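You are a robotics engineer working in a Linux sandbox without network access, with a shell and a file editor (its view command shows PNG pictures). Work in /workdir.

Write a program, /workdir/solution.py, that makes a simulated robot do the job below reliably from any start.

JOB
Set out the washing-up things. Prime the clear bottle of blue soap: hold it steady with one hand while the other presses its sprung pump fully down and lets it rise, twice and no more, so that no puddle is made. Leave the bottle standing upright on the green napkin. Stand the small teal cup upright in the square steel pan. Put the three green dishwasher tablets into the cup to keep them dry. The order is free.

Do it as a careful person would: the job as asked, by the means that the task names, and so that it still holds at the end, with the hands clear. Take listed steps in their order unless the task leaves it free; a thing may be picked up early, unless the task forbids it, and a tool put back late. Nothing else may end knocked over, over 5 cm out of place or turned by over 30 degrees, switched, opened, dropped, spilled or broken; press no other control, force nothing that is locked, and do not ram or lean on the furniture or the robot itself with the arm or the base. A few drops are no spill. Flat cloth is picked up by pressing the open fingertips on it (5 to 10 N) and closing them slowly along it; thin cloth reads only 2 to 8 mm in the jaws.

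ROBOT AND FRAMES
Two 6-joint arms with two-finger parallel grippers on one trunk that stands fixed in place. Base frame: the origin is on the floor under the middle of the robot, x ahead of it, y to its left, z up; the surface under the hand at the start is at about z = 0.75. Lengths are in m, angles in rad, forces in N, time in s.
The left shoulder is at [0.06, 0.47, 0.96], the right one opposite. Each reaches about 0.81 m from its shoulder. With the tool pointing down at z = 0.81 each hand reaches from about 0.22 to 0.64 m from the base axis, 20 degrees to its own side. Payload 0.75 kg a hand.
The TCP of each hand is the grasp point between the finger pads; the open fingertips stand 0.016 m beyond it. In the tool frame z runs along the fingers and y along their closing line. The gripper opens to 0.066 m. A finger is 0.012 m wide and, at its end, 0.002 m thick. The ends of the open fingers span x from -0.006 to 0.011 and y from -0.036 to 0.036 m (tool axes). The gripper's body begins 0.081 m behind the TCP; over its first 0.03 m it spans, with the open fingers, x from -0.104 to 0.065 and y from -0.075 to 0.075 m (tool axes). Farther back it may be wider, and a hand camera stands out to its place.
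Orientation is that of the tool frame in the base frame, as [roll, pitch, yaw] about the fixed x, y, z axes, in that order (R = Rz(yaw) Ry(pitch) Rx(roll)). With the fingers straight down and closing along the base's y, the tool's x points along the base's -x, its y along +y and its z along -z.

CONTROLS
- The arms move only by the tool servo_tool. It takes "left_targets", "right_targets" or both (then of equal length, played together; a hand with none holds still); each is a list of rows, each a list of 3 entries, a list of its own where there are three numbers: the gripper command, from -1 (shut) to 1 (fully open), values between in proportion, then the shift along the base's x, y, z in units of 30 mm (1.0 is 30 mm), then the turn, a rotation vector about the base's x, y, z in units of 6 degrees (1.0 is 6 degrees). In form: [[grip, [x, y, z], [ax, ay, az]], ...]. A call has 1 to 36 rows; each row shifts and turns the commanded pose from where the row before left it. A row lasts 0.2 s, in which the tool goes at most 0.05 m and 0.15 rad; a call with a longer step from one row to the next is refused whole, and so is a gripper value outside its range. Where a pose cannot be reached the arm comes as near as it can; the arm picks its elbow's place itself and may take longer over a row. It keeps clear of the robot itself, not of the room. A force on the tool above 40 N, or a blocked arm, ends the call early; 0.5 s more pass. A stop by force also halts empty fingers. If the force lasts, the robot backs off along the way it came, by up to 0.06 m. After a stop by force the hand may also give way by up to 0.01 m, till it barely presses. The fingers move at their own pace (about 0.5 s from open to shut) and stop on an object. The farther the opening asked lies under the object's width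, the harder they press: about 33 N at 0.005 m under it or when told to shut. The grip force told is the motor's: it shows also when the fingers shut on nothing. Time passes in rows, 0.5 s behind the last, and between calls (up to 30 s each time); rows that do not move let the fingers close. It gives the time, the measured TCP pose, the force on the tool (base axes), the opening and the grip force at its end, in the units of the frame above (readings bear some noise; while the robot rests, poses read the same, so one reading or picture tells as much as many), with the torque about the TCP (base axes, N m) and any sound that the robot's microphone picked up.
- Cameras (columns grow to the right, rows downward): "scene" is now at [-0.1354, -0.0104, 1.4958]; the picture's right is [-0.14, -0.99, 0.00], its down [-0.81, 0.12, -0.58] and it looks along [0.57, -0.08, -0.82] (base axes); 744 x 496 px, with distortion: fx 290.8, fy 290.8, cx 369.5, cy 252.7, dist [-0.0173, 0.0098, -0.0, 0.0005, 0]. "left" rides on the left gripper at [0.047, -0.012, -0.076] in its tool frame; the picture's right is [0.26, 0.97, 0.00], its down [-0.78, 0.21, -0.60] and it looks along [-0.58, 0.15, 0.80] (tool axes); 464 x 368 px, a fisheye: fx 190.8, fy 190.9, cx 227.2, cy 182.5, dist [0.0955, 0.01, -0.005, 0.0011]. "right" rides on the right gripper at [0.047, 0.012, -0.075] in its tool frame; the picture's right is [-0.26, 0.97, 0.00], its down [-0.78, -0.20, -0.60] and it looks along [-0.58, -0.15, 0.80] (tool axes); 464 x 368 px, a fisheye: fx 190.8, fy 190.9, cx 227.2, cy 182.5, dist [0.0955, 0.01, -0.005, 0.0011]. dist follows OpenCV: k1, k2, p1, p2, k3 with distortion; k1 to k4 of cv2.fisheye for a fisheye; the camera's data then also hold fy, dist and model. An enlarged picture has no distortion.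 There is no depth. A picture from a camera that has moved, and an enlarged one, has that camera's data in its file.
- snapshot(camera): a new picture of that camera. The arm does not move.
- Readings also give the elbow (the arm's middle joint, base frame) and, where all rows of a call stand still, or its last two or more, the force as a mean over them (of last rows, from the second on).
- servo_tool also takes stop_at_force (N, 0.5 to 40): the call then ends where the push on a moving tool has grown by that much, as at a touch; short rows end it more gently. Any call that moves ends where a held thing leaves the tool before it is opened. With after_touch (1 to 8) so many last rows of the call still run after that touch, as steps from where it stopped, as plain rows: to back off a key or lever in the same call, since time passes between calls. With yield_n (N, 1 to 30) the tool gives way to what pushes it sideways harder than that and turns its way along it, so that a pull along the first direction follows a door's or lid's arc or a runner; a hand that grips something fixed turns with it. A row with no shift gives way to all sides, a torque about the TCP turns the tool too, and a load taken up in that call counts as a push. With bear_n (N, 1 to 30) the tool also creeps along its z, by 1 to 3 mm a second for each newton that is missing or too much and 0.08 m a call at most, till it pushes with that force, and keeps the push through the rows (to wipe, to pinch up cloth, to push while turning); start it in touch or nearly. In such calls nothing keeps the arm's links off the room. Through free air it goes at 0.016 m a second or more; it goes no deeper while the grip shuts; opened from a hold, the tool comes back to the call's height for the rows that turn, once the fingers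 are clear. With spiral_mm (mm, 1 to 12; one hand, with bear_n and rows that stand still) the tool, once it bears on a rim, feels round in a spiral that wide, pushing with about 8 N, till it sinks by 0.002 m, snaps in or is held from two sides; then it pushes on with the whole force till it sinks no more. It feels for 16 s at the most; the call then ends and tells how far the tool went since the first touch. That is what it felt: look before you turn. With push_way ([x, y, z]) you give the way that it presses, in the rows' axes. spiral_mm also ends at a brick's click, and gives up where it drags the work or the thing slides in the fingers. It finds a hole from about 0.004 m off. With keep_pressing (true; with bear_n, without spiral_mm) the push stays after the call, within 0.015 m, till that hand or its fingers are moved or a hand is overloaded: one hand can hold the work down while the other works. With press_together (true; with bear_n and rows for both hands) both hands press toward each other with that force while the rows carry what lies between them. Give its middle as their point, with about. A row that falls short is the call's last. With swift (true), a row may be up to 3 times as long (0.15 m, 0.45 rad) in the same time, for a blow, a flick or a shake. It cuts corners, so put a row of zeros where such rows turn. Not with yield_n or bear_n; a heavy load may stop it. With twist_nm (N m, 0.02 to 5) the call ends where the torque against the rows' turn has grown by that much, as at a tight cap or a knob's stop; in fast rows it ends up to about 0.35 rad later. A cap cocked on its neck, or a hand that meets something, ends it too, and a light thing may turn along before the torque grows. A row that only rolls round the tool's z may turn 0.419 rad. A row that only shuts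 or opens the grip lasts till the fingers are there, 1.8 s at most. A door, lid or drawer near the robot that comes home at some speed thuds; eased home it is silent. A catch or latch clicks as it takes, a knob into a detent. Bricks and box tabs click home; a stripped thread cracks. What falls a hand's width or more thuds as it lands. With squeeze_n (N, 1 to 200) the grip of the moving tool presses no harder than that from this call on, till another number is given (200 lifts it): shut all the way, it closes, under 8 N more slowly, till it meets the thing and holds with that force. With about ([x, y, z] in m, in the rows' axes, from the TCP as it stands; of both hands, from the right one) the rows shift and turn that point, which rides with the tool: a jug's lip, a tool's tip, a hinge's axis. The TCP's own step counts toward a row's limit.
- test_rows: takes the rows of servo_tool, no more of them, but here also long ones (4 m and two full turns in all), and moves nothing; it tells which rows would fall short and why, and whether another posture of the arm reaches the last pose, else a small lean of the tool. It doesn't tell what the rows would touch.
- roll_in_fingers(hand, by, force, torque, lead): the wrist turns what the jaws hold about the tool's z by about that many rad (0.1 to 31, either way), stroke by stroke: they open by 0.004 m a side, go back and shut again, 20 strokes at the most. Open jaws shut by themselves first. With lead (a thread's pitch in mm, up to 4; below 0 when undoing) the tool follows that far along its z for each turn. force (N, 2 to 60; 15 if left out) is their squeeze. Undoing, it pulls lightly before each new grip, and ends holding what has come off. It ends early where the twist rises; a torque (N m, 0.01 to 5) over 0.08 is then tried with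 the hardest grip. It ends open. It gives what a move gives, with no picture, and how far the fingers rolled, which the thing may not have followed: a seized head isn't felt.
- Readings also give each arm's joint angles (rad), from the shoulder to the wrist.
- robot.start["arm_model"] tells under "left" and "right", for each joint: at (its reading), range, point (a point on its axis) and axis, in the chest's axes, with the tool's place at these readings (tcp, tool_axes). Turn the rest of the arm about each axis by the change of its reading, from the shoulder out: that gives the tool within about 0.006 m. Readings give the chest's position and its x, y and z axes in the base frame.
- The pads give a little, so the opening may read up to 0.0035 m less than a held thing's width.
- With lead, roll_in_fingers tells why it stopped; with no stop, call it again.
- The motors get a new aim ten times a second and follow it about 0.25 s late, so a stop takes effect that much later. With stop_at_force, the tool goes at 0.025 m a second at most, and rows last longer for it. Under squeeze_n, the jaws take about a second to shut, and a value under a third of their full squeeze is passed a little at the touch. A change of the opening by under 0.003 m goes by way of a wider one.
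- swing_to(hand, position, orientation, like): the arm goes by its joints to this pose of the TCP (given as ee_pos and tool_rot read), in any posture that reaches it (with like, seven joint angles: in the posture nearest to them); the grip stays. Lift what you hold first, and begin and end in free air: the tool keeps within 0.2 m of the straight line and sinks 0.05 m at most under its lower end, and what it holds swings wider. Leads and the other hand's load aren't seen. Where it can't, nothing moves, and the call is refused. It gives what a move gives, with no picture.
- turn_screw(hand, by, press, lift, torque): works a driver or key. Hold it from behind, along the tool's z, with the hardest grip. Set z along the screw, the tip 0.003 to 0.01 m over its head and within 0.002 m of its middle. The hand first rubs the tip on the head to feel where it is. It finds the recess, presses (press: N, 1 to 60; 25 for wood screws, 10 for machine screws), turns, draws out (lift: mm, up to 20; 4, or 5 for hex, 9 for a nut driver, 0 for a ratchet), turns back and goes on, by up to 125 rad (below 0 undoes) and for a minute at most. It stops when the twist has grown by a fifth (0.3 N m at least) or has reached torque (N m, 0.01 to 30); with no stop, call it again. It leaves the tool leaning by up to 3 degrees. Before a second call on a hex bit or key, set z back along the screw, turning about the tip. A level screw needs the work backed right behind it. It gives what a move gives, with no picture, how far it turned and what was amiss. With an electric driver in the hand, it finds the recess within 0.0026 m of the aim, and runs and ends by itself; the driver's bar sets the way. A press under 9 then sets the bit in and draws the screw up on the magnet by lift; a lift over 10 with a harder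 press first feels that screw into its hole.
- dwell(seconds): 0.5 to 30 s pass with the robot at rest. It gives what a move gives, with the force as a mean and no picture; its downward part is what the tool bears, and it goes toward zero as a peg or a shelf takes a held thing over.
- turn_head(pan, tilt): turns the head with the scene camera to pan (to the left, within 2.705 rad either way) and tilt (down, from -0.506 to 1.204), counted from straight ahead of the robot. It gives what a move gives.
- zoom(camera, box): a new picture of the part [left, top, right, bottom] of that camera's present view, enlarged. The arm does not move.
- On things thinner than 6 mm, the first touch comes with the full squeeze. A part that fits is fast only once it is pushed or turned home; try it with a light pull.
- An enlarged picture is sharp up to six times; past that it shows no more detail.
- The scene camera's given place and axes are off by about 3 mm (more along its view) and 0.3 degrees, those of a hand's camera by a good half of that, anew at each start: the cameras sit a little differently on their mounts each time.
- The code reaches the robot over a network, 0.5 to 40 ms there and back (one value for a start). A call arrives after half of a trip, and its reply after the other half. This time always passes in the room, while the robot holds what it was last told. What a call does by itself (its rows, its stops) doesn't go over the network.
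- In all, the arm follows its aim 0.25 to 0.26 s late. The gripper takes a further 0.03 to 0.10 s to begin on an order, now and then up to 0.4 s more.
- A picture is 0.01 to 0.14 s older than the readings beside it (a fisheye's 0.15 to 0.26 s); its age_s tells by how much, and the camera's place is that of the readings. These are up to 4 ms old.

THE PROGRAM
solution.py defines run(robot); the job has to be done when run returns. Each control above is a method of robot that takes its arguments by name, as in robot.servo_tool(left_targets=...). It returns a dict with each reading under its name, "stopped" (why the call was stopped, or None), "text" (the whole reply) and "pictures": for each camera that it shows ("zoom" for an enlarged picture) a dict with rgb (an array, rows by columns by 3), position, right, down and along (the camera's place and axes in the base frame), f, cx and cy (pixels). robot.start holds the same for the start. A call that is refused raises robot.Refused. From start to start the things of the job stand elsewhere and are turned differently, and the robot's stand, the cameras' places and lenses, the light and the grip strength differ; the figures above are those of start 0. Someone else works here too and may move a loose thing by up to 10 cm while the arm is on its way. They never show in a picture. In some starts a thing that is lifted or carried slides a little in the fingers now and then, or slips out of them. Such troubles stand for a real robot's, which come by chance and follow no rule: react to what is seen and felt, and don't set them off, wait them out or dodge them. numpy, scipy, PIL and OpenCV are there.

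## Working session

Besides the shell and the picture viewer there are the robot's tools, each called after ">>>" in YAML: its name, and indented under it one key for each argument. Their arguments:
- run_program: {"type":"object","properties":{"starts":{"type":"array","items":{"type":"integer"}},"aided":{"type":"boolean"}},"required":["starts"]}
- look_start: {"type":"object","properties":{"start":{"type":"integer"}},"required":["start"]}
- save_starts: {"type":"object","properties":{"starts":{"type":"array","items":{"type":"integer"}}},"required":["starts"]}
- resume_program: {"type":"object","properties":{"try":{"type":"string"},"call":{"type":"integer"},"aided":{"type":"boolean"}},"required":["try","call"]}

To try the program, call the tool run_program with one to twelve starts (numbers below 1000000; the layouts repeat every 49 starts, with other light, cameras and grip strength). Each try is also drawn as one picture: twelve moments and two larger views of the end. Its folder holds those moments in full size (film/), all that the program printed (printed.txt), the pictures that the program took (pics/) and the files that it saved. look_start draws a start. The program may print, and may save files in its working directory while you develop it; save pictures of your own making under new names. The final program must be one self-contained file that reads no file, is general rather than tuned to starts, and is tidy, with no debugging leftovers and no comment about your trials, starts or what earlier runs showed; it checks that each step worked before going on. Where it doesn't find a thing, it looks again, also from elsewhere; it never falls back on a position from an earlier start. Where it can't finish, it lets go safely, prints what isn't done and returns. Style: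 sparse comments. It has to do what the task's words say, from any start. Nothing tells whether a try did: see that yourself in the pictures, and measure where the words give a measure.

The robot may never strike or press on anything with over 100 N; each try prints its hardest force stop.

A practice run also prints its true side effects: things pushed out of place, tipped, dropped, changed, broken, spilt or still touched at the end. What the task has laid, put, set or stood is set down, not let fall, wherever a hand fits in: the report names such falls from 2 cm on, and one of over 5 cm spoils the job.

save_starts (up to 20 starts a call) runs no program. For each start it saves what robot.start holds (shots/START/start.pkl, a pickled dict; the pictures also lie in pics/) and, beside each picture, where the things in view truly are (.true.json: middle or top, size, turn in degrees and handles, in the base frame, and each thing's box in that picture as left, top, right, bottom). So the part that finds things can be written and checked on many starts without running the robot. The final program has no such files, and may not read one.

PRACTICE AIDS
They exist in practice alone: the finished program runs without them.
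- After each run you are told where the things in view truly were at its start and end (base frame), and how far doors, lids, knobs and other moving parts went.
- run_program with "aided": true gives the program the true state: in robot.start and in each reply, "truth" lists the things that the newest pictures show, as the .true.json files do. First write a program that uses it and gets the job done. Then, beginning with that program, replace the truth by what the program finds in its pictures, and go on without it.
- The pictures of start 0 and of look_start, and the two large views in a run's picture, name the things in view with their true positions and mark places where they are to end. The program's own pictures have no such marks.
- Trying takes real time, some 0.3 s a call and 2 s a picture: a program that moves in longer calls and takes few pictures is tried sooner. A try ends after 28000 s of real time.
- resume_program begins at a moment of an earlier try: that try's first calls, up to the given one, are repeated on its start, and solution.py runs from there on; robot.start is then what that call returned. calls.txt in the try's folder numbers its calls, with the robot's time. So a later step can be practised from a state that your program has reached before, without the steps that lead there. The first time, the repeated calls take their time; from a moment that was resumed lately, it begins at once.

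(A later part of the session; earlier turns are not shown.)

```bash
cd /workdir; cat src/a_core.py
```

```text
"""Prime the soap bottle, stand it on the napkin, put the tablets in the cup and the cup in the pan."""
from collections import namedtuple
from copy import copy
from functools import lru_cache, partial
from itertools import islice, product

import cv2
import numpy as np
from scipy.ndimage import gaussian_filter1d, map_coordinates
from scipy.spatial import cKDTree
from scipy.spatial.transform import Rotation

TABLE = 0.75
UP = np.array([0.0, 0.0, 1.0])
DEG = np.pi / 180


class Trouble(Exception):
    """A step did not work out; the caller looks again and retries."""


def norm(v):
    return float(np.linalg.norm(v))


def wrap(angle, period=2 * np.pi):
    return (angle + period / 2) % period - period / 2


def level(azimuth):
    return np.array([np.cos(azimuth), np.sin(azimuth), 0.0])


def bearing(v):
    return float(np.arctan2(v[1], v[0]))


def at_height(p, z):
    return np.array([p[0], p[1], z])


def turn(vector):
    return Rotation.from_rotvec(vector).as_matrix()


def turn_of(R):
    return Rotation.from_matrix(R).as_rotvec()


def about(axis, angle):
    c, s = np.cos(angle), np.sin(angle)
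    i, j = (axis + 1) % 3, (axis + 2) % 3
    R = np.eye(3)
    R[i, i], R[i, j], R[j, i], R[j, j] = c, -s, s, c
    return R


# ---------------------------------------------------------------- arms

SHOULDER = {"left": np.array([0.06, 0.47, 0.96]), "right": np.array([0.06, -0.47, 0.96])}
MIRROR = {"left": -1, "right": 1}
UPPER_ARM, FOREARM, HAND, ELBOW_BEND = 0.3059, 0.3, 0.1998, 0.1974
JOINT_LOW = np.array([-3.05, -1.81, 0.04, -3.05, -1.83, -3.05])
JOINT_HIGH = np.array([3.05, 1.22, 3.10, 3.05, 2.19, 3.05])
FRICTION_LAG = np.array([0.0035, 0.019, 0.010, 0.006, 0.006, 0.006])
LEVEL_TOOL = np.array([[0.0, 0.0, 1.0], [0.0, 1.0, 0.0], [-1.0, 0.0, 0.0]])
OPEN = 0.066
TIP = np.array([0.004, 0.0, 0.0155])


def tool(azimuth, pitch, roll=0.0):
    """Fingers along the azimuth, pitched down from level; with roll pi the camera is on top."""
    return about(2, azimuth) @ about(1, pitch) @ LEVEL_TOOL @ about(2, roll)


def forward(side, q):
    s = MIRROR[side]
    upper, fore = q[1] + ELBOW_BEND, q[1] + q[2]
    waist = about(2, s * q[0])
    wrist = waist @ [UPPER_ARM * np.sin(upper) + FOREARM * np.sin(fore), 0,
                     UPPER_ARM * np.cos(upper) + FOREARM * np.cos(fore)]
    R = waist @ about(1, fore - np.pi / 2) @ about(0, s * q[3]) @ about(1, q[4]) @ about(0, s * q[5]) @ LEVEL_TOOL
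    return SHOULDER[side] + wrist + HAND * R[:, 2], R


def stretch(side, p, R):
    return norm(p - HAND * R[:, 2] - SHOULDER[side])


def inverse(side, p, R, bend):
    """Joint angles for a tool pose, with the wrist bent down (+1) or up (-1)."""
    s = MIRROR[side]
    w = p - HAND * R[:, 2] - SHOULDER[side]
    span = min(norm(w), UPPER_ARM + FOREARM - 1e-4)
    slope = np.arctan2(np.hypot(w[0], w[1]), w[2])
    upper = slope - np.arccos((UPPER_ARM ** 2 + span ** 2 - FOREARM ** 2) / (2 * UPPER_ARM * span))
    fore = slope + np.arccos((FOREARM ** 2 + span ** 2 - UPPER_ARM ** 2) / (2 * FOREARM * span))
    M = (about(2, bearing(w)) @ about(1, fore - np.pi / 2)).T @ R @ LEVEL_TOOL.T
    return np.array([s * bearing(w), upper - ELBOW_BEND, fore - upper + ELBOW_BEND,
                     s * np.arctan2(bend * M[1, 0], -bend * M[2, 0]), bend * np.arccos(np.clip(M[0, 0], -1, 1)),
                     s * np.arctan2(bend * M[0, 1], bend * M[0, 2])])


def finger(width, sign, *sections):
    """Points round a finger at some distances from its tip, in tool axes."""
    return np.array([[x, sign * (width / 2 + y), TIP[2] - d] for d in sections
                     for x in np.linspace(-0.0006 - 0.36 * d, 0.0089 + 0.205 * d, 3)
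                     for y in (0.09 * d, 0.0025 + 0.4 * d)])


class Arm:
    def __init__(self, rig, side):
        self.rig, self.side = rig, side
        self.lag = np.zeros(6)
        self.opening = OPEN
        self.mount = np.zeros(3)
        self.load = None

    def read(self, name):
        return np.array(self.rig.now[f"{self.side}_{name}"], float)

    @property
    def p(self):
        return self.read("ee_pos")

    @property
    def R(self):
        return Rotation.from_euler("xyz", self.read("tool_rot")).as_matrix()

    @property
    def q(self):
        return np.delete(self.read("joint angles"), 2)

    @property
    def bend(self):
        return 1 if self.q[4] > 0 else -1

    @property
    def width(self):
        return float(self.read("grip_width"))

    @property
    def empty(self):
        return self.width < 0.001

    def send(self, rows, **options):
        """Play rows, and keep track of where each joint stands within its friction play."""
        before = self.q
        p, R = forward(self.side, before + self.lag)
        for _, shift, spin in rows:
            p, R = p + 0.03 * np.array(shift), turn(6 * DEG * np.array(spin)) @ R
        stopped = self.rig.call("servo_tool", **{self.side + "_targets": rows}, **options)["stopped"]
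        play = wrap(inverse(self.side, p, R, self.bend) - self.q)
        self.lag = np.zeros(6) if stopped else np.clip(play, -FRICTION_LAG, FRICTION_LAG)
        return stopped

    def row(self, shift=(0, 0, 0), spin=(0, 0, 0)):
        grip = float(np.clip(2 * self.opening / OPEN - 1, -1, 1))
        return [grip, [float(v) / 0.03 for v in shift], [float(v) / (6 * DEG) for v in spin]]

    def move(self, p, R=None, step=0.024, **options):
        """Go in a straight line, slowly when stretched out, leading each joint by its friction lag."""
        p0, R0 = self.p, self.R
        spin = np.zeros(3) if R is None else turn_of(R @ R0.T)
        count = int(np.ceil(max(norm(p - p0) / step, norm(spin) / 0.1, 1)))
        q, lag = inverse(self.side, p0, R0, self.bend), self.lag
        aim = forward(self.side, q + lag)
        rows = []
        for t in np.arange(1, count + 1) / count:
            q, before = inverse(self.side, p0 + t * (p - p0), turn(t * spin) @ R0, self.bend), q
            change = wrap(q - before)
            lag, old_lag = np.where(np.abs(change) > 0.002 / count, np.sign(change) * FRICTION_LAG, lag), lag
            aim, last = forward(self.side, q + lag), aim
            shift, twist = aim[0] - last[0], turn_of(aim[1] @ last[1].T)
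            haste = np.abs(change + lag - old_lag)[1:3].max() / (0.01 + 2 * max(0, 0.56 - stretch(self.side, *last)))
            parts = int(np.ceil(max(norm(shift) / 0.045, norm(twist) / 0.14, haste, 1)))
            rows += [self.row(shift / parts, twist / parts)] * parts
        for i in range(0, len(rows), 36):
            stopped = self.send(rows[i:i + 36], **options)
            if stopped:
                return stopped
        self.lag = lag
        return None

    def go(self, p, R=None, step=0.024, within=None):
        """A move through free air, repeated until the reading is close enough."""
        R = self.R if R is None else R
        for _ in range(3):
            stopped = self.move(p, R, step)
            if stopped:
                raise Trouble(f"the {self.side} arm was stopped: {stopped}")
            if within is None or norm(self.p - p) < within:
                return

    def swing(self, goal):
        """Go by the joints to these angles, in short stretches so that the way is known."""
        start = self.q
        count = int(np.abs(goal - start).max() / 1.2) + 1
        for t in np.arange(1, count + 1) / count:
            q = start + t * (goal - start)
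            p, R = forward(self.side, q)
            reply = self.rig.call("swing_to", hand=self.side, position=p.tolist(), like=np.insert(q, 2, 0).tolist(),
                                  orientation=Rotation.from_matrix(R).as_euler("xyz").tolist())
            if reply["stopped"]:
                raise Trouble(f"the {self.side} arm was stopped: {reply['stopped']}")
        self.lag = np.sign(goal - start) * FRICTION_LAG

    def press(self, force, seconds=2.0, **options):
        """Creep straight down until the tool bears with this force."""
        return self.send([self.row()] * round(seconds / 0.2), bear_n=force, push_way=[0, 0, -1], **options)

    def rise(self, height):
        """Lift by at least this much, also when the command lies below the tool after a push."""
        goal = self.p[2] + height
        for _ in range(12):
            missing = goal - self.p[2]
            if missing < 0.002:
                return
            self.send([self.row(UP * (missing + 0.006) / 3)] * 3)
        raise Trouble(f"the {self.side} arm does not rise")

    def jaws(self, opening, **options):
        self.opening = opening
        self.send([self.row()], **options)
        return self.width

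    def look(self, target, radius):
        """An enlarged picture of a ball round the target, with the fingers masked out."""
        view = self.rig.zoom(self.side, self.camera(), target, radius)
        view.position = view.position - self.R @ self.mount
        for sign in (-1, 1):
            view.hide(finger(self.width, sign, 0, 0.06) @ self.R.T + self.p)
        if self.load is not None:
            view.hide(self.load @ self.R.T + self.p)
        return view

    def camera(self):
        start = self.rig.start
        view = View(start["pictures"][self.side])
        R = self.R @ Rotation.from_euler("xyz", start[self.side + "_tool_rot"]).as_matrix().T
        view.position = self.p + R @ (view.position - start[self.side + "_ee_pos"])
        view.axes = R @ view.axes
        return view

    def find_mount(self):
        """The camera sits a little off its given place; the fingertips in its picture show how far."""
        view = self.rig.zoom(self.side, self.camera(), self.p + self.R @ TIP, 0.055)

        def shape(x):
            return [Part((finger(self.width, sign, *span) + x) @ self.R.T + self.p, feature, hiders)
                    for span, feature, pair in (((0, 0.045), "black", ([2], [3])), ((0.044, 0.05), None, ([], [])))
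                    for sign, hiders in zip((1, -1), pair)]

        guesses = 0.003 * np.vstack([np.zeros(3), np.eye(3), -np.eye(3)])
        fits = [fit(view, shape, guess, [0.003] * 3, (14, 8, 4, 2)) for guess in guesses]
        x, quality = max(fits, key=lambda result: result[1])
        if quality > 0.7 and norm(x) < 0.008:
            self.mount = x


class Rig:
    def __init__(self, robot):
        self.robot = robot
        self.start = robot.start
        self.now = dict(robot.start)
        self.scene = View(robot.start["pictures"]["scene"])
        self.left, self.right = Arm(self, "left"), Arm(self, "right")

    def call(self, name, **arguments):
        try:
            reply = getattr(self.robot, name)(**arguments)
        except self.robot.Refused as refusal:
            raise Trouble(f"{name} was refused: {refusal}") from None
        self.now.update(reply)
        return reply

    def zoom(self, name, camera, target, radius):
        ball = np.vstack([np.eye(3), -np.eye(3)]) @ camera.axes.T * radius + target
        return self.enlarge(name, camera, ball[[0, 1, 3, 4]])

    def enlarge(self, name, camera, points):
        uv = camera.project(points)
        low = np.clip(uv.min(0), 0, camera.size - 40)
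        high = np.clip(uv.max(0), low + 30, camera.size - 1)
        return View(self.call("zoom", camera=name, box=[int(v) for v in (*low, *high)])["pictures"]["zoom"])


# ---------------------------------------------------------------- pictures

Part = namedtuple("Part", "points feature hiders", defaults=(None, ()))


class View:
    def __init__(self, picture):
        self.rgb = np.asarray(picture["rgb"], np.float32)
        self.size = np.array(self.rgb.shape[1::-1])
        self.position = np.array(picture["position"], float)
        u, _, v = np.linalg.svd(np.column_stack([picture[k] for k in ("right", "down", "along")]))
        self.axes = u @ v
        self.f = np.array([picture["f"], picture.get("fy", picture["f"])])
        self.centre = np.array([picture["cx"], picture["cy"]])
        self.model, self.dist = picture.get("model"), picture.get("dist")
        self.hidden = np.zeros(self.rgb.shape[:2], bool)
        self.features = {}

    def project(self, points):
        x, y, z = ((np.atleast_2d(points) - self.position) @ self.axes).T
        if self.model == "fisheye":
            r = np.hypot(x, y) + 1e-12
            angle = np.arctan2(r, z)
            scale = angle * np.polyval([*self.dist[::-1], 1], angle ** 2) / r
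        else:
            scale = 1 / np.maximum(z, 0.005)
            if self.model:
                scale = scale * np.polyval([self.dist[1], self.dist[0], 1], (x * x + y * y) * scale ** 2)
        return np.column_stack([x * scale, y * scale]) * self.f + self.centre

    def on_plane(self, uv, z):
        """Where pixels of an enlarged picture meet the level plane at z."""
        uv = np.atleast_2d(uv)
        rays = np.column_stack([(uv - self.centre) / self.f, np.ones(len(uv))]) @ self.axes.T
        return self.position + rays * ((z - self.position[2]) / rays[:, 2:])

    def pixels(self, length, at):
        return length * self.f[0] / max((at - self.position) @ self.axes[:, 2], 0.02)

    def covered(self, points, border=4):
        """The pixels within the points' outline, and a border round it."""
        hull = cv2.convexHull(np.round(self.project(points)).astype(np.int32))
        mask = cv2.fillConvexPoly(np.zeros(self.hidden.shape, np.uint8), hull, 1)
        return cv2.polylines(mask, [hull], True, 1, 2 * border + 1) > 0

    def hide(self, points):
        self.hidden |= self.covered(points)

    def shows(self, uv):
        x, y = np.clip(np.round(uv).astype(int), 0, self.size - 1).T
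        return (uv > 3).all(1) & (uv < self.size - 4).all(1) & ~self.hidden[y, x]

    def feature(self, name):
        if name not in self.features:
            self.features[name] = cv2.GaussianBlur(colour(self.rgb, name), (0, 0), 0.8)
        return self.features[name]


def colour(rgb, name):
    """How much each pixel looks like the named surface."""
    r, g, b = np.moveaxis(rgb, -1, 0)
    total = r + g + b + 30
    if name == "white":
        return 0.5 * np.log(np.minimum(np.minimum(r, g), b) + 40)
    if name == "black":
        return -0.5 * np.log(np.maximum(np.maximum(r, g), b) + 40)
    if name == "blue":
        return 2 * (b - np.maximum(r, g)) / total
    if name == "teal":
        return np.minimum((g + b - 2 * r) / total, 0.25)
    if name == "green":
        return 2 * (2 * g - r - b) / total
    if name == "green or white":
        return 0.3 * np.log(g + 40) + 2 * np.minimum((g - r) / total, 0.04)
    raise ValueError(name)


def sample(image, uv):
    return map_coordinates(image, [uv[..., 1], uv[..., 0]], order=1, mode="nearest")


def outline(view, parts, index, gap):
    """Evenly spaced visible points on a convex part's outline: corner pairs, shares, pixels and normals."""
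    uv = view.project(parts[index].points)
    a = cv2.convexHull(uv.astype(np.float32), returnPoints=False).ravel()
    b = np.roll(a, -1)
    side = uv[b] - uv[a]
    length = np.hypot(*side.T) + 1e-9
    end = np.cumsum(length)
    along = np.arange(gap / 2, end[-1], max(gap, end[-1] / 400))
    k = np.searchsorted(end, along)
    share = (1 - (end[k] - along) / length[k])[:, None]
    pixel = uv[a[k]] + share * side[k]
    normal = side[k][:, ::-1] * [1, -1] / length[k, None]
    normal *= np.sign(np.sum((pixel - uv[a].mean(0)) * normal))
    keep = view.shows(pixel)
    for hider in parts[index].hiders:
        hull = cv2.convexHull(view.project(parts[hider].points).astype(np.float32))
        keep &= np.array([cv2.pointPolygonTest(hull, tuple(map(float, p)), True) < -3 for p in pixel], bool)
    return a[k][keep], b[k][keep], share[keep], pixel[keep], normal[keep]


def edges(image, pixel, normal, reach):
    """How far along each normal the image steps down most, and whether it clearly does."""
    offset = np.arange(-reach - 1.5, reach + 1.6, 0.5)
    line = pixel[:, None] + offset[:, None] * normal[:, None]
    aside = (normal[:, ::-1] * [1.5, -1.5])[:, None]
    profile = (sample(image, line) + sample(image, line + aside) + sample(image, line - aside)) / 3
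    drop, offset = profile[:, :-4] - profile[:, 4:], offset[2:-2]
    peak = (drop[:, 1:-1] >= drop[:, :-2]) & (drop[:, 1:-1] > drop[:, 2:])
    score = np.where(peak, drop[:, 1:-1], 0) * np.exp(-0.5 * (offset[1:-1] / reach) ** 2)
    rows, k = np.arange(len(pixel)), score.argmax(1) + 1
    before, here, after = drop[rows, k - 1], drop[rows, k], drop[rows, k + 1]
    distance = offset[k] + 0.25 * (before - after) / np.minimum(before - 2 * here + after, -1e-9)
    return distance, (score.max(1) > 0) & (here > 0.03)


def fit(view, shape, x0, sigma, reaches=(10, 6, 3, 2), gap=4):
    """Fit the outlines of shape(x) to the picture. Gives x and the share of the outline that was found."""
    x0, sigma = np.array(x0, float), np.array(sigma, float)
    x = x0.copy()
    for reach in reaches:
        parts, found, total = shape(x), [], 0
        for i, part in enumerate(parts):
            if part.feature:
                a, b, share, pixel, normal = outline(view, parts, i, gap)
                total += len(a)
                if len(a):
                    distance, ok = edges(view.feature(part.feature), pixel, normal, reach)
                    found.append((i, a[ok], b[ok], share[ok], normal[ok], (pixel + distance[:, None] * normal)[ok]))
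        if sum(len(f[1]) for f in found) < 8:
            return x, 0.0

        def misfit(y):
            now = shape(y)
            return np.concatenate([
                np.sum((view.project(now[i].points[a] * (1 - share) + now[i].points[b] * share) - edge) * normal, 1)
                for i, a, b, share, normal, edge in found])

        for _ in range(4):
            r = misfit(x)
            J = np.column_stack([(misfit(x + 0.01 * e) - r) / 0.01 for e in np.diag(sigma)])
            weight = 1 / (1 + (r / max(0.7, reach / 4)) ** 2) / 9
            H = J.T @ (J * weight[:, None]) + np.eye(len(x))
            x = x - sigma * np.linalg.solve(H, J.T @ (weight * r) + (x - x0) / sigma)
    return x, float(np.sum(np.abs(misfit(x)) < 1.5) / total)


def search(view, parts, reach, depths=(1,)):
    """For each depth, the shift across the view that lays the parts' outlines best on the picture; the best first."""
    middle = parts[0].points.mean(0)
    span = int(min(view.pixels(reach, middle), 150)) // 2 * 2 + 2
    shifts = np.arange(-span, span + 1, 2)
    nearness = 1 - 0.15 * (shifts[:, None] ** 2 + shifts ** 2) / span ** 2
    slopes = {name: [np.pad(g * ~view.hidden, span)
                     for g in np.gradient(cv2.GaussianBlur(view.feature(name), (0, 0), 2))]
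              for name in {part.feature for part in parts} - {None}}
    found = []
    for depth in depths:
        away = (middle - view.position) * (depth - 1)
        moved = [part._replace(points=part.points + away) for part in parts]
        score, count = np.zeros(nearness.shape), 10
        for i, part in enumerate(moved):
            if part.feature:
                pixel, normal = outline(view, moved, i, 6)[3:]
                for (x, y), (nx, ny) in zip(np.round(pixel).astype(int), normal):
                    gy, gx = (g[y:y + 2 * span + 1:2, x:x + 2 * span + 1:2] for g in slopes[part.feature])
                    score += np.clip(-(gx * nx + gy * ny) - 0.5 * np.abs(gx * ny - gy * nx), 0, 0.02)
                count += len(pixel)
        score *= nearness / count
        row, column = np.unravel_index(score.argmax(), score.shape)
        found.append((score.max(), away + view.axes[:, :2] @ shifts[[column, row]] / view.pixels(1, middle + away)))
    return [shift for _, shift in sorted(found, key=lambda result: -result[0])]


def locate(view, shape, x0, sigma, reach):
    """The pose of a thing within reach of x0; None if its outline is not found."""
    steps = int(np.clip(reach / norm(x0[:3] - view.position) / 0.04, 2, 5))
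    for shift in search(view, shape(x0), reach, 1 + 0.05 * np.arange(-steps, steps + 1)):
        x, quality = fit(view, shape, x0 + pose(shift), sigma)
        if quality > 0.5:
            return x
    return None


# ---------------------------------------------------------------- the things
# A pose is [x, y, z, lean about x, lean about y, yaw] of the collar's middle, the cup's rim or a tablet's top.

COLLAR_Z, BOTTLE_RADIUS, BOTTLE_TOP, PUMP_TOP, STROKE, SPOUT = 0.144, 0.039, 0.013, 0.05, 0.013, 0.062
CUP_HEIGHT, CUP_RADIUS = 0.075, 0.0317
TABLET = np.array([0.036, 0.026, 0.016])
TABLET_SIZES = (TABLET, TABLET[[0, 2, 1]], TABLET[[1, 2, 0]])  # flat, on edge, on end
PAN_HALF, PAN_HEIGHT, NAPKIN_HALF = 0.105, 0.045, 0.15


def ring(radius, z):
    angle = np.arange(40) * np.pi / 20
    return np.column_stack([radius * np.cos(angle), radius * np.sin(angle), np.full(40, z)])


def drum(radius, low, high):
    return np.vstack([ring(radius, low), ring(radius, high)])


def rounded(a, b, radius, z):
    angle = ((np.arange(4)[:, None] + np.linspace(0, 1, 5)) * np.pi / 2).ravel()
    corner = np.repeat([[1, 1], [-1, 1], [-1, -1], [1, -1]], 5, 0) * [a - radius, b - radius]
    return np.column_stack([corner + radius * np.column_stack([np.cos(angle), np.sin(angle)]), np.full(20, z)])


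def frame(x):
    return turn([x[3], x[4], 0]) @ about(2, x[5])


def placed(parts, x):
    R = frame(x)
    return [part._replace(points=part.points @ R.T + x[:3]) for part in parts]


def pose(p, yaw=0.0):
    return np.array([*p, 0, 0, yaw], float)


NOZZLE = np.vstack([ring(0.0055, 0.02), ring(0.0045, 0.061)])[:, [2, 0, 1]] + [0, 0, 0.038]
BOTTLE_PARTS = [Part(drum(0.031, -0.008, 0.009), "white", [1, 4, 6]),
                Part(drum(0.021, 0.031, 0.0475), "white", [0, 2, 4, 6]),
                Part(drum(0.0186, 0.0478, 0.0488), "black"),
                Part(drum(0.0367, -0.1405, -0.0805), "blue", [0, 1, 6]),
                Part(drum(0.011, 0.009, 0.031)),
                Part(ring(0.031, 0.009), "white", [1, 4, 6]),
                Part(NOZZLE)]
CUP_PARTS = [Part(np.vstack([ring(CUP_RADIUS - 0.001, 0), ring(CUP_RADIUS, -0.002),
                             ring(0.0278, -0.072), ring(0.026, -CUP_HEIGHT)]), "teal")]
TABLET_PARTS = [Part(np.vstack([rounded(0.0165, 0.0114, 0.0015, 0), rounded(0.018, 0.0129, 0.003, -0.002),
                                rounded(0.018, 0.0129, 0.003, -0.004)]), "green")]


def bottle_shape(x):
    """A seventh number is how far the pump is down."""
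    down = x[6] * UP if len(x) > 6 else 0
    return placed([part._replace(points=part.points - down) if i in (1, 2, 6) else part
                   for i, part in enumerate(BOTTLE_PARTS)], x)


def cup_shape(x):
    return placed(CUP_PARTS, x)


def tablet_shape(x):
    return placed(TABLET_PARTS, x)


def tablet_size(tablet):
    return min(TABLET_SIZES, key=lambda size: abs(TABLE + size[2] - tablet[2]))


def box_shape(size, feature, x):
    """A tablet's whole outline, for one that does not show a clear green top."""
    a, b, height = size - 0.001
    return placed([Part(np.vstack([rounded(a / 2, b / 2, 0.003, -0.0005 - z) for z in (0, height)]), feature)], x)


def pan_shape(x):
    return placed([Part(rounded(PAN_HALF, PAN_HALF, 0.02, 0), "white")], x)


def napkin_shape(x):
    return placed([Part(rounded(NAPKIN_HALF, NAPKIN_HALF, 0.001, 0), "green")], x)
```

```bash
cd /workdir; cat src/b_plan.py
```

```text
# ---------------------------------------------------------------- planning

def block(low, high):
    axes = [np.linspace(a, b, int((b - a) / 0.02) + 2) for a, b in zip(low, high)]
    return np.stack(np.meshgrid(*axes), -1).reshape(-1, 3)


# Near full stretch the joints' friction reads as a large force, the more so under a load.
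REACH, LOADED_REACH, EASY_REACH = 0.592, 0.575, 0.555
NAPKIN_GAP = 0.002
THINGS = ("bottle", "cup", "pan", "napkin")
HAND_BODY = np.vstack([block([-0.022, -0.075, -0.111], [0.022, 0.075, -0.081]),
                       block([-0.104, -0.025, -0.111], [-0.03, 0.025, -0.081]),
                       block([-0.125, -0.035, -0.2], [0.035, 0.035, -0.125]),
                       block([0.03, -0.027, -0.095], [0.065, 0.027, -0.06])])


@lru_cache(maxsize=None)
def fingers(width):
    return np.vstack([finger(width, sign, *np.arange(0, 0.09, 0.007)) for sign in (1, -1)])


def hand(p, R, width=OPEN):
    return np.vstack([fingers(round(width, 3)), HAND_BODY]) @ R.T + p


def forearm(side, p, R):
    q = inverse(side, p, R, 1)
    back = -about(2, MIRROR[side] * q[0]) @ about(1, q[1] + q[2]) @ UP
    return p - HAND * R[:, 2] + np.outer(np.linspace(0, FOREARM, 11), back)


def posture(side, p, R, limit=REACH):
    """How hard a pose is to hold, and the easiest joint angles for it; None when out of reach."""
    reach, options = stretch(side, p, R), []
    for bend in (1, -1) if reach < limit else ():
        q = inverse(side, p, R, bend)
        margin = min(*(q - JOINT_LOW), *(JOINT_HIGH - q), abs(q[4]) - 0.25)
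        if margin > 0.02:
            cramp = 3 * max(0, 0.5 - margin) + 30 * max(0, 0.12 - margin)
            options.append((max(0, reach - 0.53) / 0.02 + cramp + 0.05 * norm(q[3:]), q))
    return min(options, key=lambda option: option[0], default=None)


def outward(side, p):
    return bearing(p[:3] - SHOULDER[side])


def within_reach(side, p, R, limit=REACH):
    while stretch(side, p, R) > limit and norm((p - SHOULDER[side])[:2]) > 0.3:
        p = p - 0.001 * level(outward(side, p))
    return p, R


def post_gap(points, centre, radius, top):
    return np.maximum(np.hypot(*(points[:, :2] - centre[:2]).T) - radius, points[:, 2] - top)


def nozzle_gap(points, bottle, down=0.0):
    x, y, z = ((points - bottle[:3]) @ about(2, bottle[5])).T
    return np.sqrt((x - np.clip(x, 0.02, 0.058)) ** 2 + y ** 2 + (z - np.clip(z, 0.038 - down, 0.038)) ** 2) - 0.0055


class Layout:
    """Poses of the things, None for one that is not in sight, and the attitudes of hands that have failed."""

    def __init__(self):
        self.bottle = self.cup = self.pan = self.napkin = None
        self.tablets, self.clutter, self.failures = [], [], []

    def clearance(self, points, skip=None):
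        """The least distance from the points to the robot's own deck and to all things but one."""
        gaps = [np.maximum(points[:, 0] - 0.15, points[:, 2] - 0.835)]
        gaps += [post_gap(points, middle, radius, TABLE + 0.01) for middle, radius in self.clutter]
        if self.bottle is not None and self.bottle is not skip:
            gaps += [post_gap(points, self.bottle, BOTTLE_RADIUS, self.bottle[2] + BOTTLE_TOP),
                     post_gap(points, self.bottle, 0.021, self.bottle[2] + PUMP_TOP), nozzle_gap(points, self.bottle)]
        if self.cup is not None and self.cup is not skip:
            gaps.append(post_gap(points, self.cup, CUP_RADIUS, self.cup[2]))
        if self.pan is not None:
            inside = np.abs((points - self.pan[:3]) @ about(2, self.pan[5]))[:, :2].max(1)
            gaps.append(np.maximum(np.abs(inside - PAN_HALF + 0.008) - 0.008, points[:, 2] - self.pan[2]))
        for tablet in self.tablets:
            if tablet is not skip:
                local = (points - tablet[:3]) @ about(2, tablet[5])
                gaps.append(np.maximum((np.abs(local[:, :2]) - tablet_size(tablet)[:2] / 2).max(1), local[:, 2]))
        return min(gap.min() for gap in gaps)

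    def room(self, side, p, R, width, skip=None):
        """Clearance of a hand and its forearm; only the fingers may come near the table."""
        return min(self.clearance(hand(p, R, width), skip), self.clearance(forearm(side, p, R), skip) - 0.04,
                   (HAND_BODY @ R[2]).min() + p[2] - TABLE - 0.006)

    def passable(self, side, stops, width, skip):
        """Whether a hand can go straight from pose to pose, within its joints' ranges and clear of things."""
        start = posture(side, *stops[0])
        if start is None:
            return False
        q = start[1]
        for (p0, R0), (p1, R1) in zip(stops, stops[1:]):
            spin = turn_of(R1 @ R0.T)
            count = int(max(norm(p1 - p0) / 0.025, norm(spin) / 0.15)) + 1
            for t in np.arange(1, count + 1) / count:
                p, R = p0 + t * (p1 - p0), turn(t * spin) @ R0
                q, before = inverse(side, p, R, np.sign(q[4])), q
                if (stretch(side, p, R) > 0.597 or np.abs(q - before).max() > 0.7 or abs(q[4]) < 0.2
                        or (q < JOINT_LOW).any() or (q > JOINT_HIGH).any()
                        or self.room(side, p, R, width, skip) < 0.002):
                    return False
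        return True

    def in_pan(self, p):
        return self.pan is not None and inset(self.pan, PAN_HALF, p) > 0

    def on_napkin(self, p):
        return -np.inf if self.napkin is None else inset(self.napkin, NAPKIN_HALF, p)

    def space(self, p, skip):
        """How far round a place on the table nothing stands or lies."""
        return self.clearance(at_height(p, TABLE)[None], skip)

    def ready_to_prime(self):
        """The soap will land on bare napkin, while the bottle is off the cloth, which would ruck up under a push."""
        drip = self.bottle[:3] + SPOUT * level(self.bottle[5])
        return (min(self.on_napkin(drip), self.space(drip, self.bottle)) > 0.012
                and self.on_napkin(self.bottle) < 0.01 - BOTTLE_RADIUS)


def inset(square, half, p):
    return half - np.abs((p[:3] - square[:3]) @ about(2, square[5]))[:2].max()


def grid(middle, half, step):
    steps = np.arange(-half, half + 1e-6, step)
    return [np.array([middle[0] + x, middle[1] + y, middle[2]]) for x, y in product(steps, steps)]


def from_above(*heights):
    return tuple(height * UP for height in heights)


class Grip(namedtuple("Grip", "side R offset width way reach", defaults=[REACH])):
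    """In a thing's own axes: a hand's attitude, the place of its fingertips and the stages of its way there."""

    def pose(self, thing, shift=0.0):
        axes = frame(thing)
        return thing[:3] + axes @ (self.offset + shift - self.R @ TIP), axes @ self.R

    def stage(self, thing, shift):
        limit = np.clip(stretch(self.side, *self.pose(thing)), 0.56, 0.596)
        return within_reach(self.side, *self.pose(thing, shift), limit)

    def cost(self, layout, thing, margin, skip=None):
        """Strain and tightness of this grip, infinite if it cannot be had."""
        p, R = self.pose(thing)
        strain = posture(self.side, p, R, self.reach)
        room = layout.room(self.side, p, R, self.width, thing if skip is None else skip) if strain else -1
        if room < margin:
            return np.inf
        failures = sum(side == self.side and norm(R - tried) < 0.5 for side, tried in layout.failures)
        return strain[0] + 100 * max(0, 0.02 - room) + failures

    def approachable(self, layout, thing):
        stops = [self.pose(thing)] + [self.stage(thing, shift) for shift in self.way[::-1]]
        return layout.passable(self.side, stops, self.width, thing)

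    def nozzle_gap(self, shifts, width, down=0.0):
        return min(nozzle_gap(hand(*self.pose(np.zeros(6), shift), width), np.zeros(6), down).min() for shift in shifts)


def ranked(options):
    """The options whose first entry, the cost, is finite, cheapest first."""
    return sorted((option for option in options if np.isfinite(option[0])), key=lambda option: option[0])


def workable(layout, thing, options):
    return ((cost, grip) for cost, grip in ranked(options) if grip.approachable(layout, thing))


def holding_grips(layout, side):
    """The bottle is wider than the jaws, so the open fingers steady it by bearing on both sides of its shoulder."""
    bottle, options = layout.bottle, []
    for aside in range(-65, 66, 5):
        azimuth = outward(side, bottle) - bottle[5] + aside * DEG
        back = -level(azimuth)
        way = (0.07 * back + 0.05 * UP, 0.02 * back + 0.025 * UP, 0.004 * back + 0.009 * UP)
        grip = Grip(side, tool(azimuth, 27 * DEG, np.pi), (BOTTLE_TOP + 0.006) * UP + 0.008 * back, 0.06, way)
        gap = grip.nozzle_gap((0.006 * back, -0.008 * back, *way[1:]), grip.width, STROKE)
        if gap > 0.004:
            cost = grip.cost(layout, bottle, 0.012) + abs(abs(aside) - 25) * DEG + 300 * max(0, 0.012 - gap)
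            options.append((cost, grip))
    return workable(layout, bottle, options)


def pushing_grips(layout, side):
    """The shut fingertips on the middle of the pump."""
    bottle, options = layout.bottle, []
    for aside, pitch in product(range(-45, 46, 15), (35, 45, 55, 65)):
        R = tool(outward(side, bottle) - bottle[5] + aside * DEG, pitch * DEG)
        grip = Grip(side, R, (PUMP_TOP + 0.008) * UP, 0.0, from_above(0.065, 0.032, 0.013))
        if grip.nozzle_gap([0.0], 0.0) > 0.004:
            options.append((grip.cost(layout, bottle, 0.012) + (abs(aside) + 2 * abs(pitch - 55)) * DEG, grip))
    return workable(layout, bottle, options)


def plan_priming(layout):
    """The cost and the grips of the best pair of hands that keep apart."""
    bottle, pairs = layout.bottle, [(np.inf, None, None)]
    for holder, presser in (("right", "left"), ("left", "right")):
        holds = [(cost, hold, cKDTree(hand(*hold.pose(bottle), hold.width)))
                 for cost, hold in holding_grips(layout, holder)]
        for push_cost, push in pushing_grips(layout, presser) if holds else ():
            points = hand(*push.pose(bottle, -0.01 * UP), 0.0)
            for cost, hold, body in holds:
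                apart = body.query(points[points[:, 2] > bottle[2] + 0.065])[0].min()
                if apart > 0.028:
                    pairs.append((cost + push_cost + 100 * max(0, 0.05 - apart), hold, push))
    return min(pairs, key=lambda pair: pair[0])


def bottle_grips(layout, side, reach):
    """The fingers take the pump's head from two sides, their tips so low that they cannot work the pump."""
    bottle, options = layout.bottle, []
    for azimuth, pitch in product(np.radians(range(0, 360, 10)), np.radians(range(30, 151, 10))):
        height = BOTTLE_TOP + 0.005 + 0.005 * abs(np.cos(pitch))
        offset = height * UP + (0.033 - height) / np.tan(pitch) * level(azimuth)
        grip = Grip(side, tool(azimuth, pitch), offset, 0.06, from_above(0.085, 0.05, 0.025, 0.01), reach)
        cost = grip.cost(layout, bottle, 0.012) + 1.5 * abs(pitch - 80 * DEG)
        if np.isfinite(cost):
            p, R = grip.pose(bottle)
            gap = min(grip.nozzle_gap([0.0], 0.038), grip.nozzle_gap([0.0], 0.05),
                      grip.nozzle_gap(from_above(0, 0.012, 0.024), grip.width))
            if gap > 0.004 and layout.clearance(HAND_BODY @ R.T + p) > 0.01:
                options.append((cost + 300 * max(0, 0.012 - gap), grip))
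    return workable(layout, bottle, options)


def tablet_grips(layout, tablet, sides, quarters, off_middle=0.0):
    """Grips across a tablet's width (even quarters) or length, if need be a little askew or toward its near end."""
    options, size, tips = [], tablet_size(tablet), (-45, *range(-40, 41, 10), 45)
    for side, quarter, askew, tip, gap in product(sides, quarters, (0, 10, -10, 20, -20), tips, (0.018, 0.012)):
        R, depth = tool((90 * quarter + askew) * DEG, (90 + tip) * DEG), size[2] / 2 - 0.001
        width = size[1 - quarter % 2] + gap + 0.004 * bool(askew)
        offset = off_middle * np.sign(tip) * size * level(90 * quarter * DEG) - depth * UP
        grip = Grip(side, R, offset, width, from_above(*(depth + np.array([0.078, 0.038, 0.02, 0.006]))))
        cost = grip.cost(layout, tablet, 0.001 if off_middle else 0.004)
        options.append((cost + 0.04 * abs(tip) + 0.15 * abs(askew) + (gap < 0.015), grip))
    return workable(layout, tablet, options)


def dropping_grips(layout, depth):
    """The left hand's fingertips, with a tablet between them, this deep in the cup."""
    way, options = from_above(*(depth + np.array([0.065, 0.04, 0.022, 0.004]))), []
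    for angle, tip in product(range(0, 360, 20), (0, -10, -20)):
        grip = Grip("left", tool(angle * DEG, (90 + tip) * DEG), -depth * UP, TABLET[1], way)
        options.append((grip.cost(layout, layout.cup, 0.012) + 0.1 * abs(tip), grip))
    return workable(layout, layout.cup, options)


def cup_grips(layout):
    """One finger inside the cup and one outside."""
    options = []
    for angle, tip, inner in product(range(0, 360, 20), (0, 10, -10, 20, -20, 30), (1, -1)):
        offset = inner * (CUP_RADIUS - 0.002) * level((angle + 90) * DEG) - 0.014 * UP
        R = tool(angle * DEG, (90 + tip) * DEG)
        grip = Grip("left", R, offset, 0.02, from_above(0.08, 0.045, 0.022), LOADED_REACH)
        options.append((grip.cost(layout, layout.cup, 0.01) + 0.075 * abs(tip), grip))
    return workable(layout, layout.cup, options)


def room_round(layout, p):
    """How far round a point, at its height, there is nothing but the bottle."""
    for radius in np.arange(0.03, 0.065, 0.002):
        if layout.clearance(ring(radius, 0) + p, layout.bottle) < 0.001:
            return radius
    return 0.065


def bottle_way(layout, goal):
    """The bottle's shortest low way to the goal: how high to lift it, and a place to pass."""
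    start, goal = at_height(layout.bottle, TABLE), at_height(goal, TABLE)
    sideways = level(bearing(goal - start) + np.pi / 2)
    vias = [start + share * (goal - start) + aside * sideways
            for aside in (0, 0.03, -0.03, 0.06, -0.06, 0.1, -0.1) for share in (0.5, 0.25, 0.0, -0.15)]
    for lift in (0.025, 0.04):
        low = (lift - 0.02) * UP
        need = min(BOTTLE_RADIUS + 0.02, room_round(layout, start + low) - 0.002)
        for via in vias:
            way = np.vstack([np.linspace(start, via, 12), np.linspace(via, goal, 20)])
            if all(room_round(layout, p + low) > need for p in way):
                return lift, via
    return CUP_HEIGHT + 0.02, vias[0]


def priming_places(layout):
    """Poses for the bottle beside the napkin, in reach of both arms, with the nozzle over the cloth."""
    places, trial = [], copy(layout)
    for quarter, along in product(range(4), np.arange(-0.125, 0.126, 0.025)):
        yaw = layout.napkin[5] + quarter * np.pi / 2
        p = layout.napkin[:3] - (NAPKIN_HALF + BOTTLE_RADIUS + NAPKIN_GAP) * level(yaw) + along * level(yaw + np.pi / 2)
        trial.bottle = pose(at_height(p, TABLE + COLLAR_Z), yaw)
        if norm((p - SHOULDER["left"])[:2]) < 0.78 and layout.space(p, layout.bottle) > BOTTLE_RADIUS + 0.015 \
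                and layout.space(p + SPOUT * level(yaw), layout.bottle) > 0.025:
            places.append((0.5 * plan_priming(trial)[0] + 20 * max(0, abs(along) - 0.1), trial.bottle))
    return ranked(places)


def any_turn(places):
    return [(cost, pose(p, yaw)) for cost, p in places for yaw in np.radians(range(0, 360, 20))]


def napkin_places(layout):
    middle = at_height(layout.napkin, TABLE + COLLAR_Z)
    places = [(30 * norm(p - middle), p) for p in grid(middle, 0.06, 0.02)
              if layout.on_napkin(p) > 0.095 and layout.space(p, layout.bottle) > BOTTLE_RADIUS + 0.015]
    return any_turn(ranked(places)[:9])


def halfway_places(layout, thing, middle, radius):
    """Free places near a point, off the napkin if possible, for handing a thing on or taking a new grip."""
    places = [(20 * norm(p - middle) + 3 * (layout.on_napkin(p) > 0.015 - radius), p) for p in grid(middle, 0.12, 0.03)
              if not layout.in_pan(p) and layout.space(p, thing) > radius]
    return any_turn(ranked(places)[:5])


def pan_places(layout):
    middle = at_height(layout.pan, TABLE + 0.004 + CUP_HEIGHT)
    return any_turn((25 * gap, middle - gap * level(outward("left", middle))) for gap in (0, 0.015, 0.03, 0.045))


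Carry = namedtuple("Carry", "cost grip lift places")


def plan_carry(layout, thing, grips, goals, way):
    """The cheapest way to take the thing to one of the goals; way(goal) gives the lift and the places to pass."""
    options, ways = [], {}
    for (grip_cost, grip), (goal_cost, goal) in product(islice(grips, 120), goals):
        angle = wrap(goal[5] - thing[5])
        strain = posture(grip.side, *grip.pose(goal), grip.reach)
        if strain:
            options.append((grip_cost + goal_cost + strain[0] + 0.5 * abs(angle), grip, goal, angle))
    for cost, grip, goal, angle in ranked(options)[:300]:
        if np.isfinite(grip.cost(layout, goal, 0.006, thing)):
            if tuple(goal[:2]) not in ways:
                ways[tuple(goal[:2])] = way(goal)
            lift, via = ways[tuple(goal[:2])]
            places = [thing, pose(at_height(via, goal[2]), thing[5] + angle / 2), goal]
            stops = [grip.pose(thing)] + [grip.stage(place, lift * UP) for place in places]
            if layout.passable(grip.side, stops, grip.width, thing):
                return Carry(cost, grip, lift, places)
    return None


def plan_bottle(layout, goals, reach=EASY_REACH):
    carries = (plan_carry(layout, layout.bottle, bottle_grips(layout, side, reach), goals, partial(bottle_way, layout))
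               for side in ("right", "left"))
    return min(filter(None, carries), key=lambda carry: carry.cost, default=None)


def over_the_pan(thing, goal):
    return PAN_HEIGHT + 0.018, (thing[:3] + goal[:3]) / 2
```

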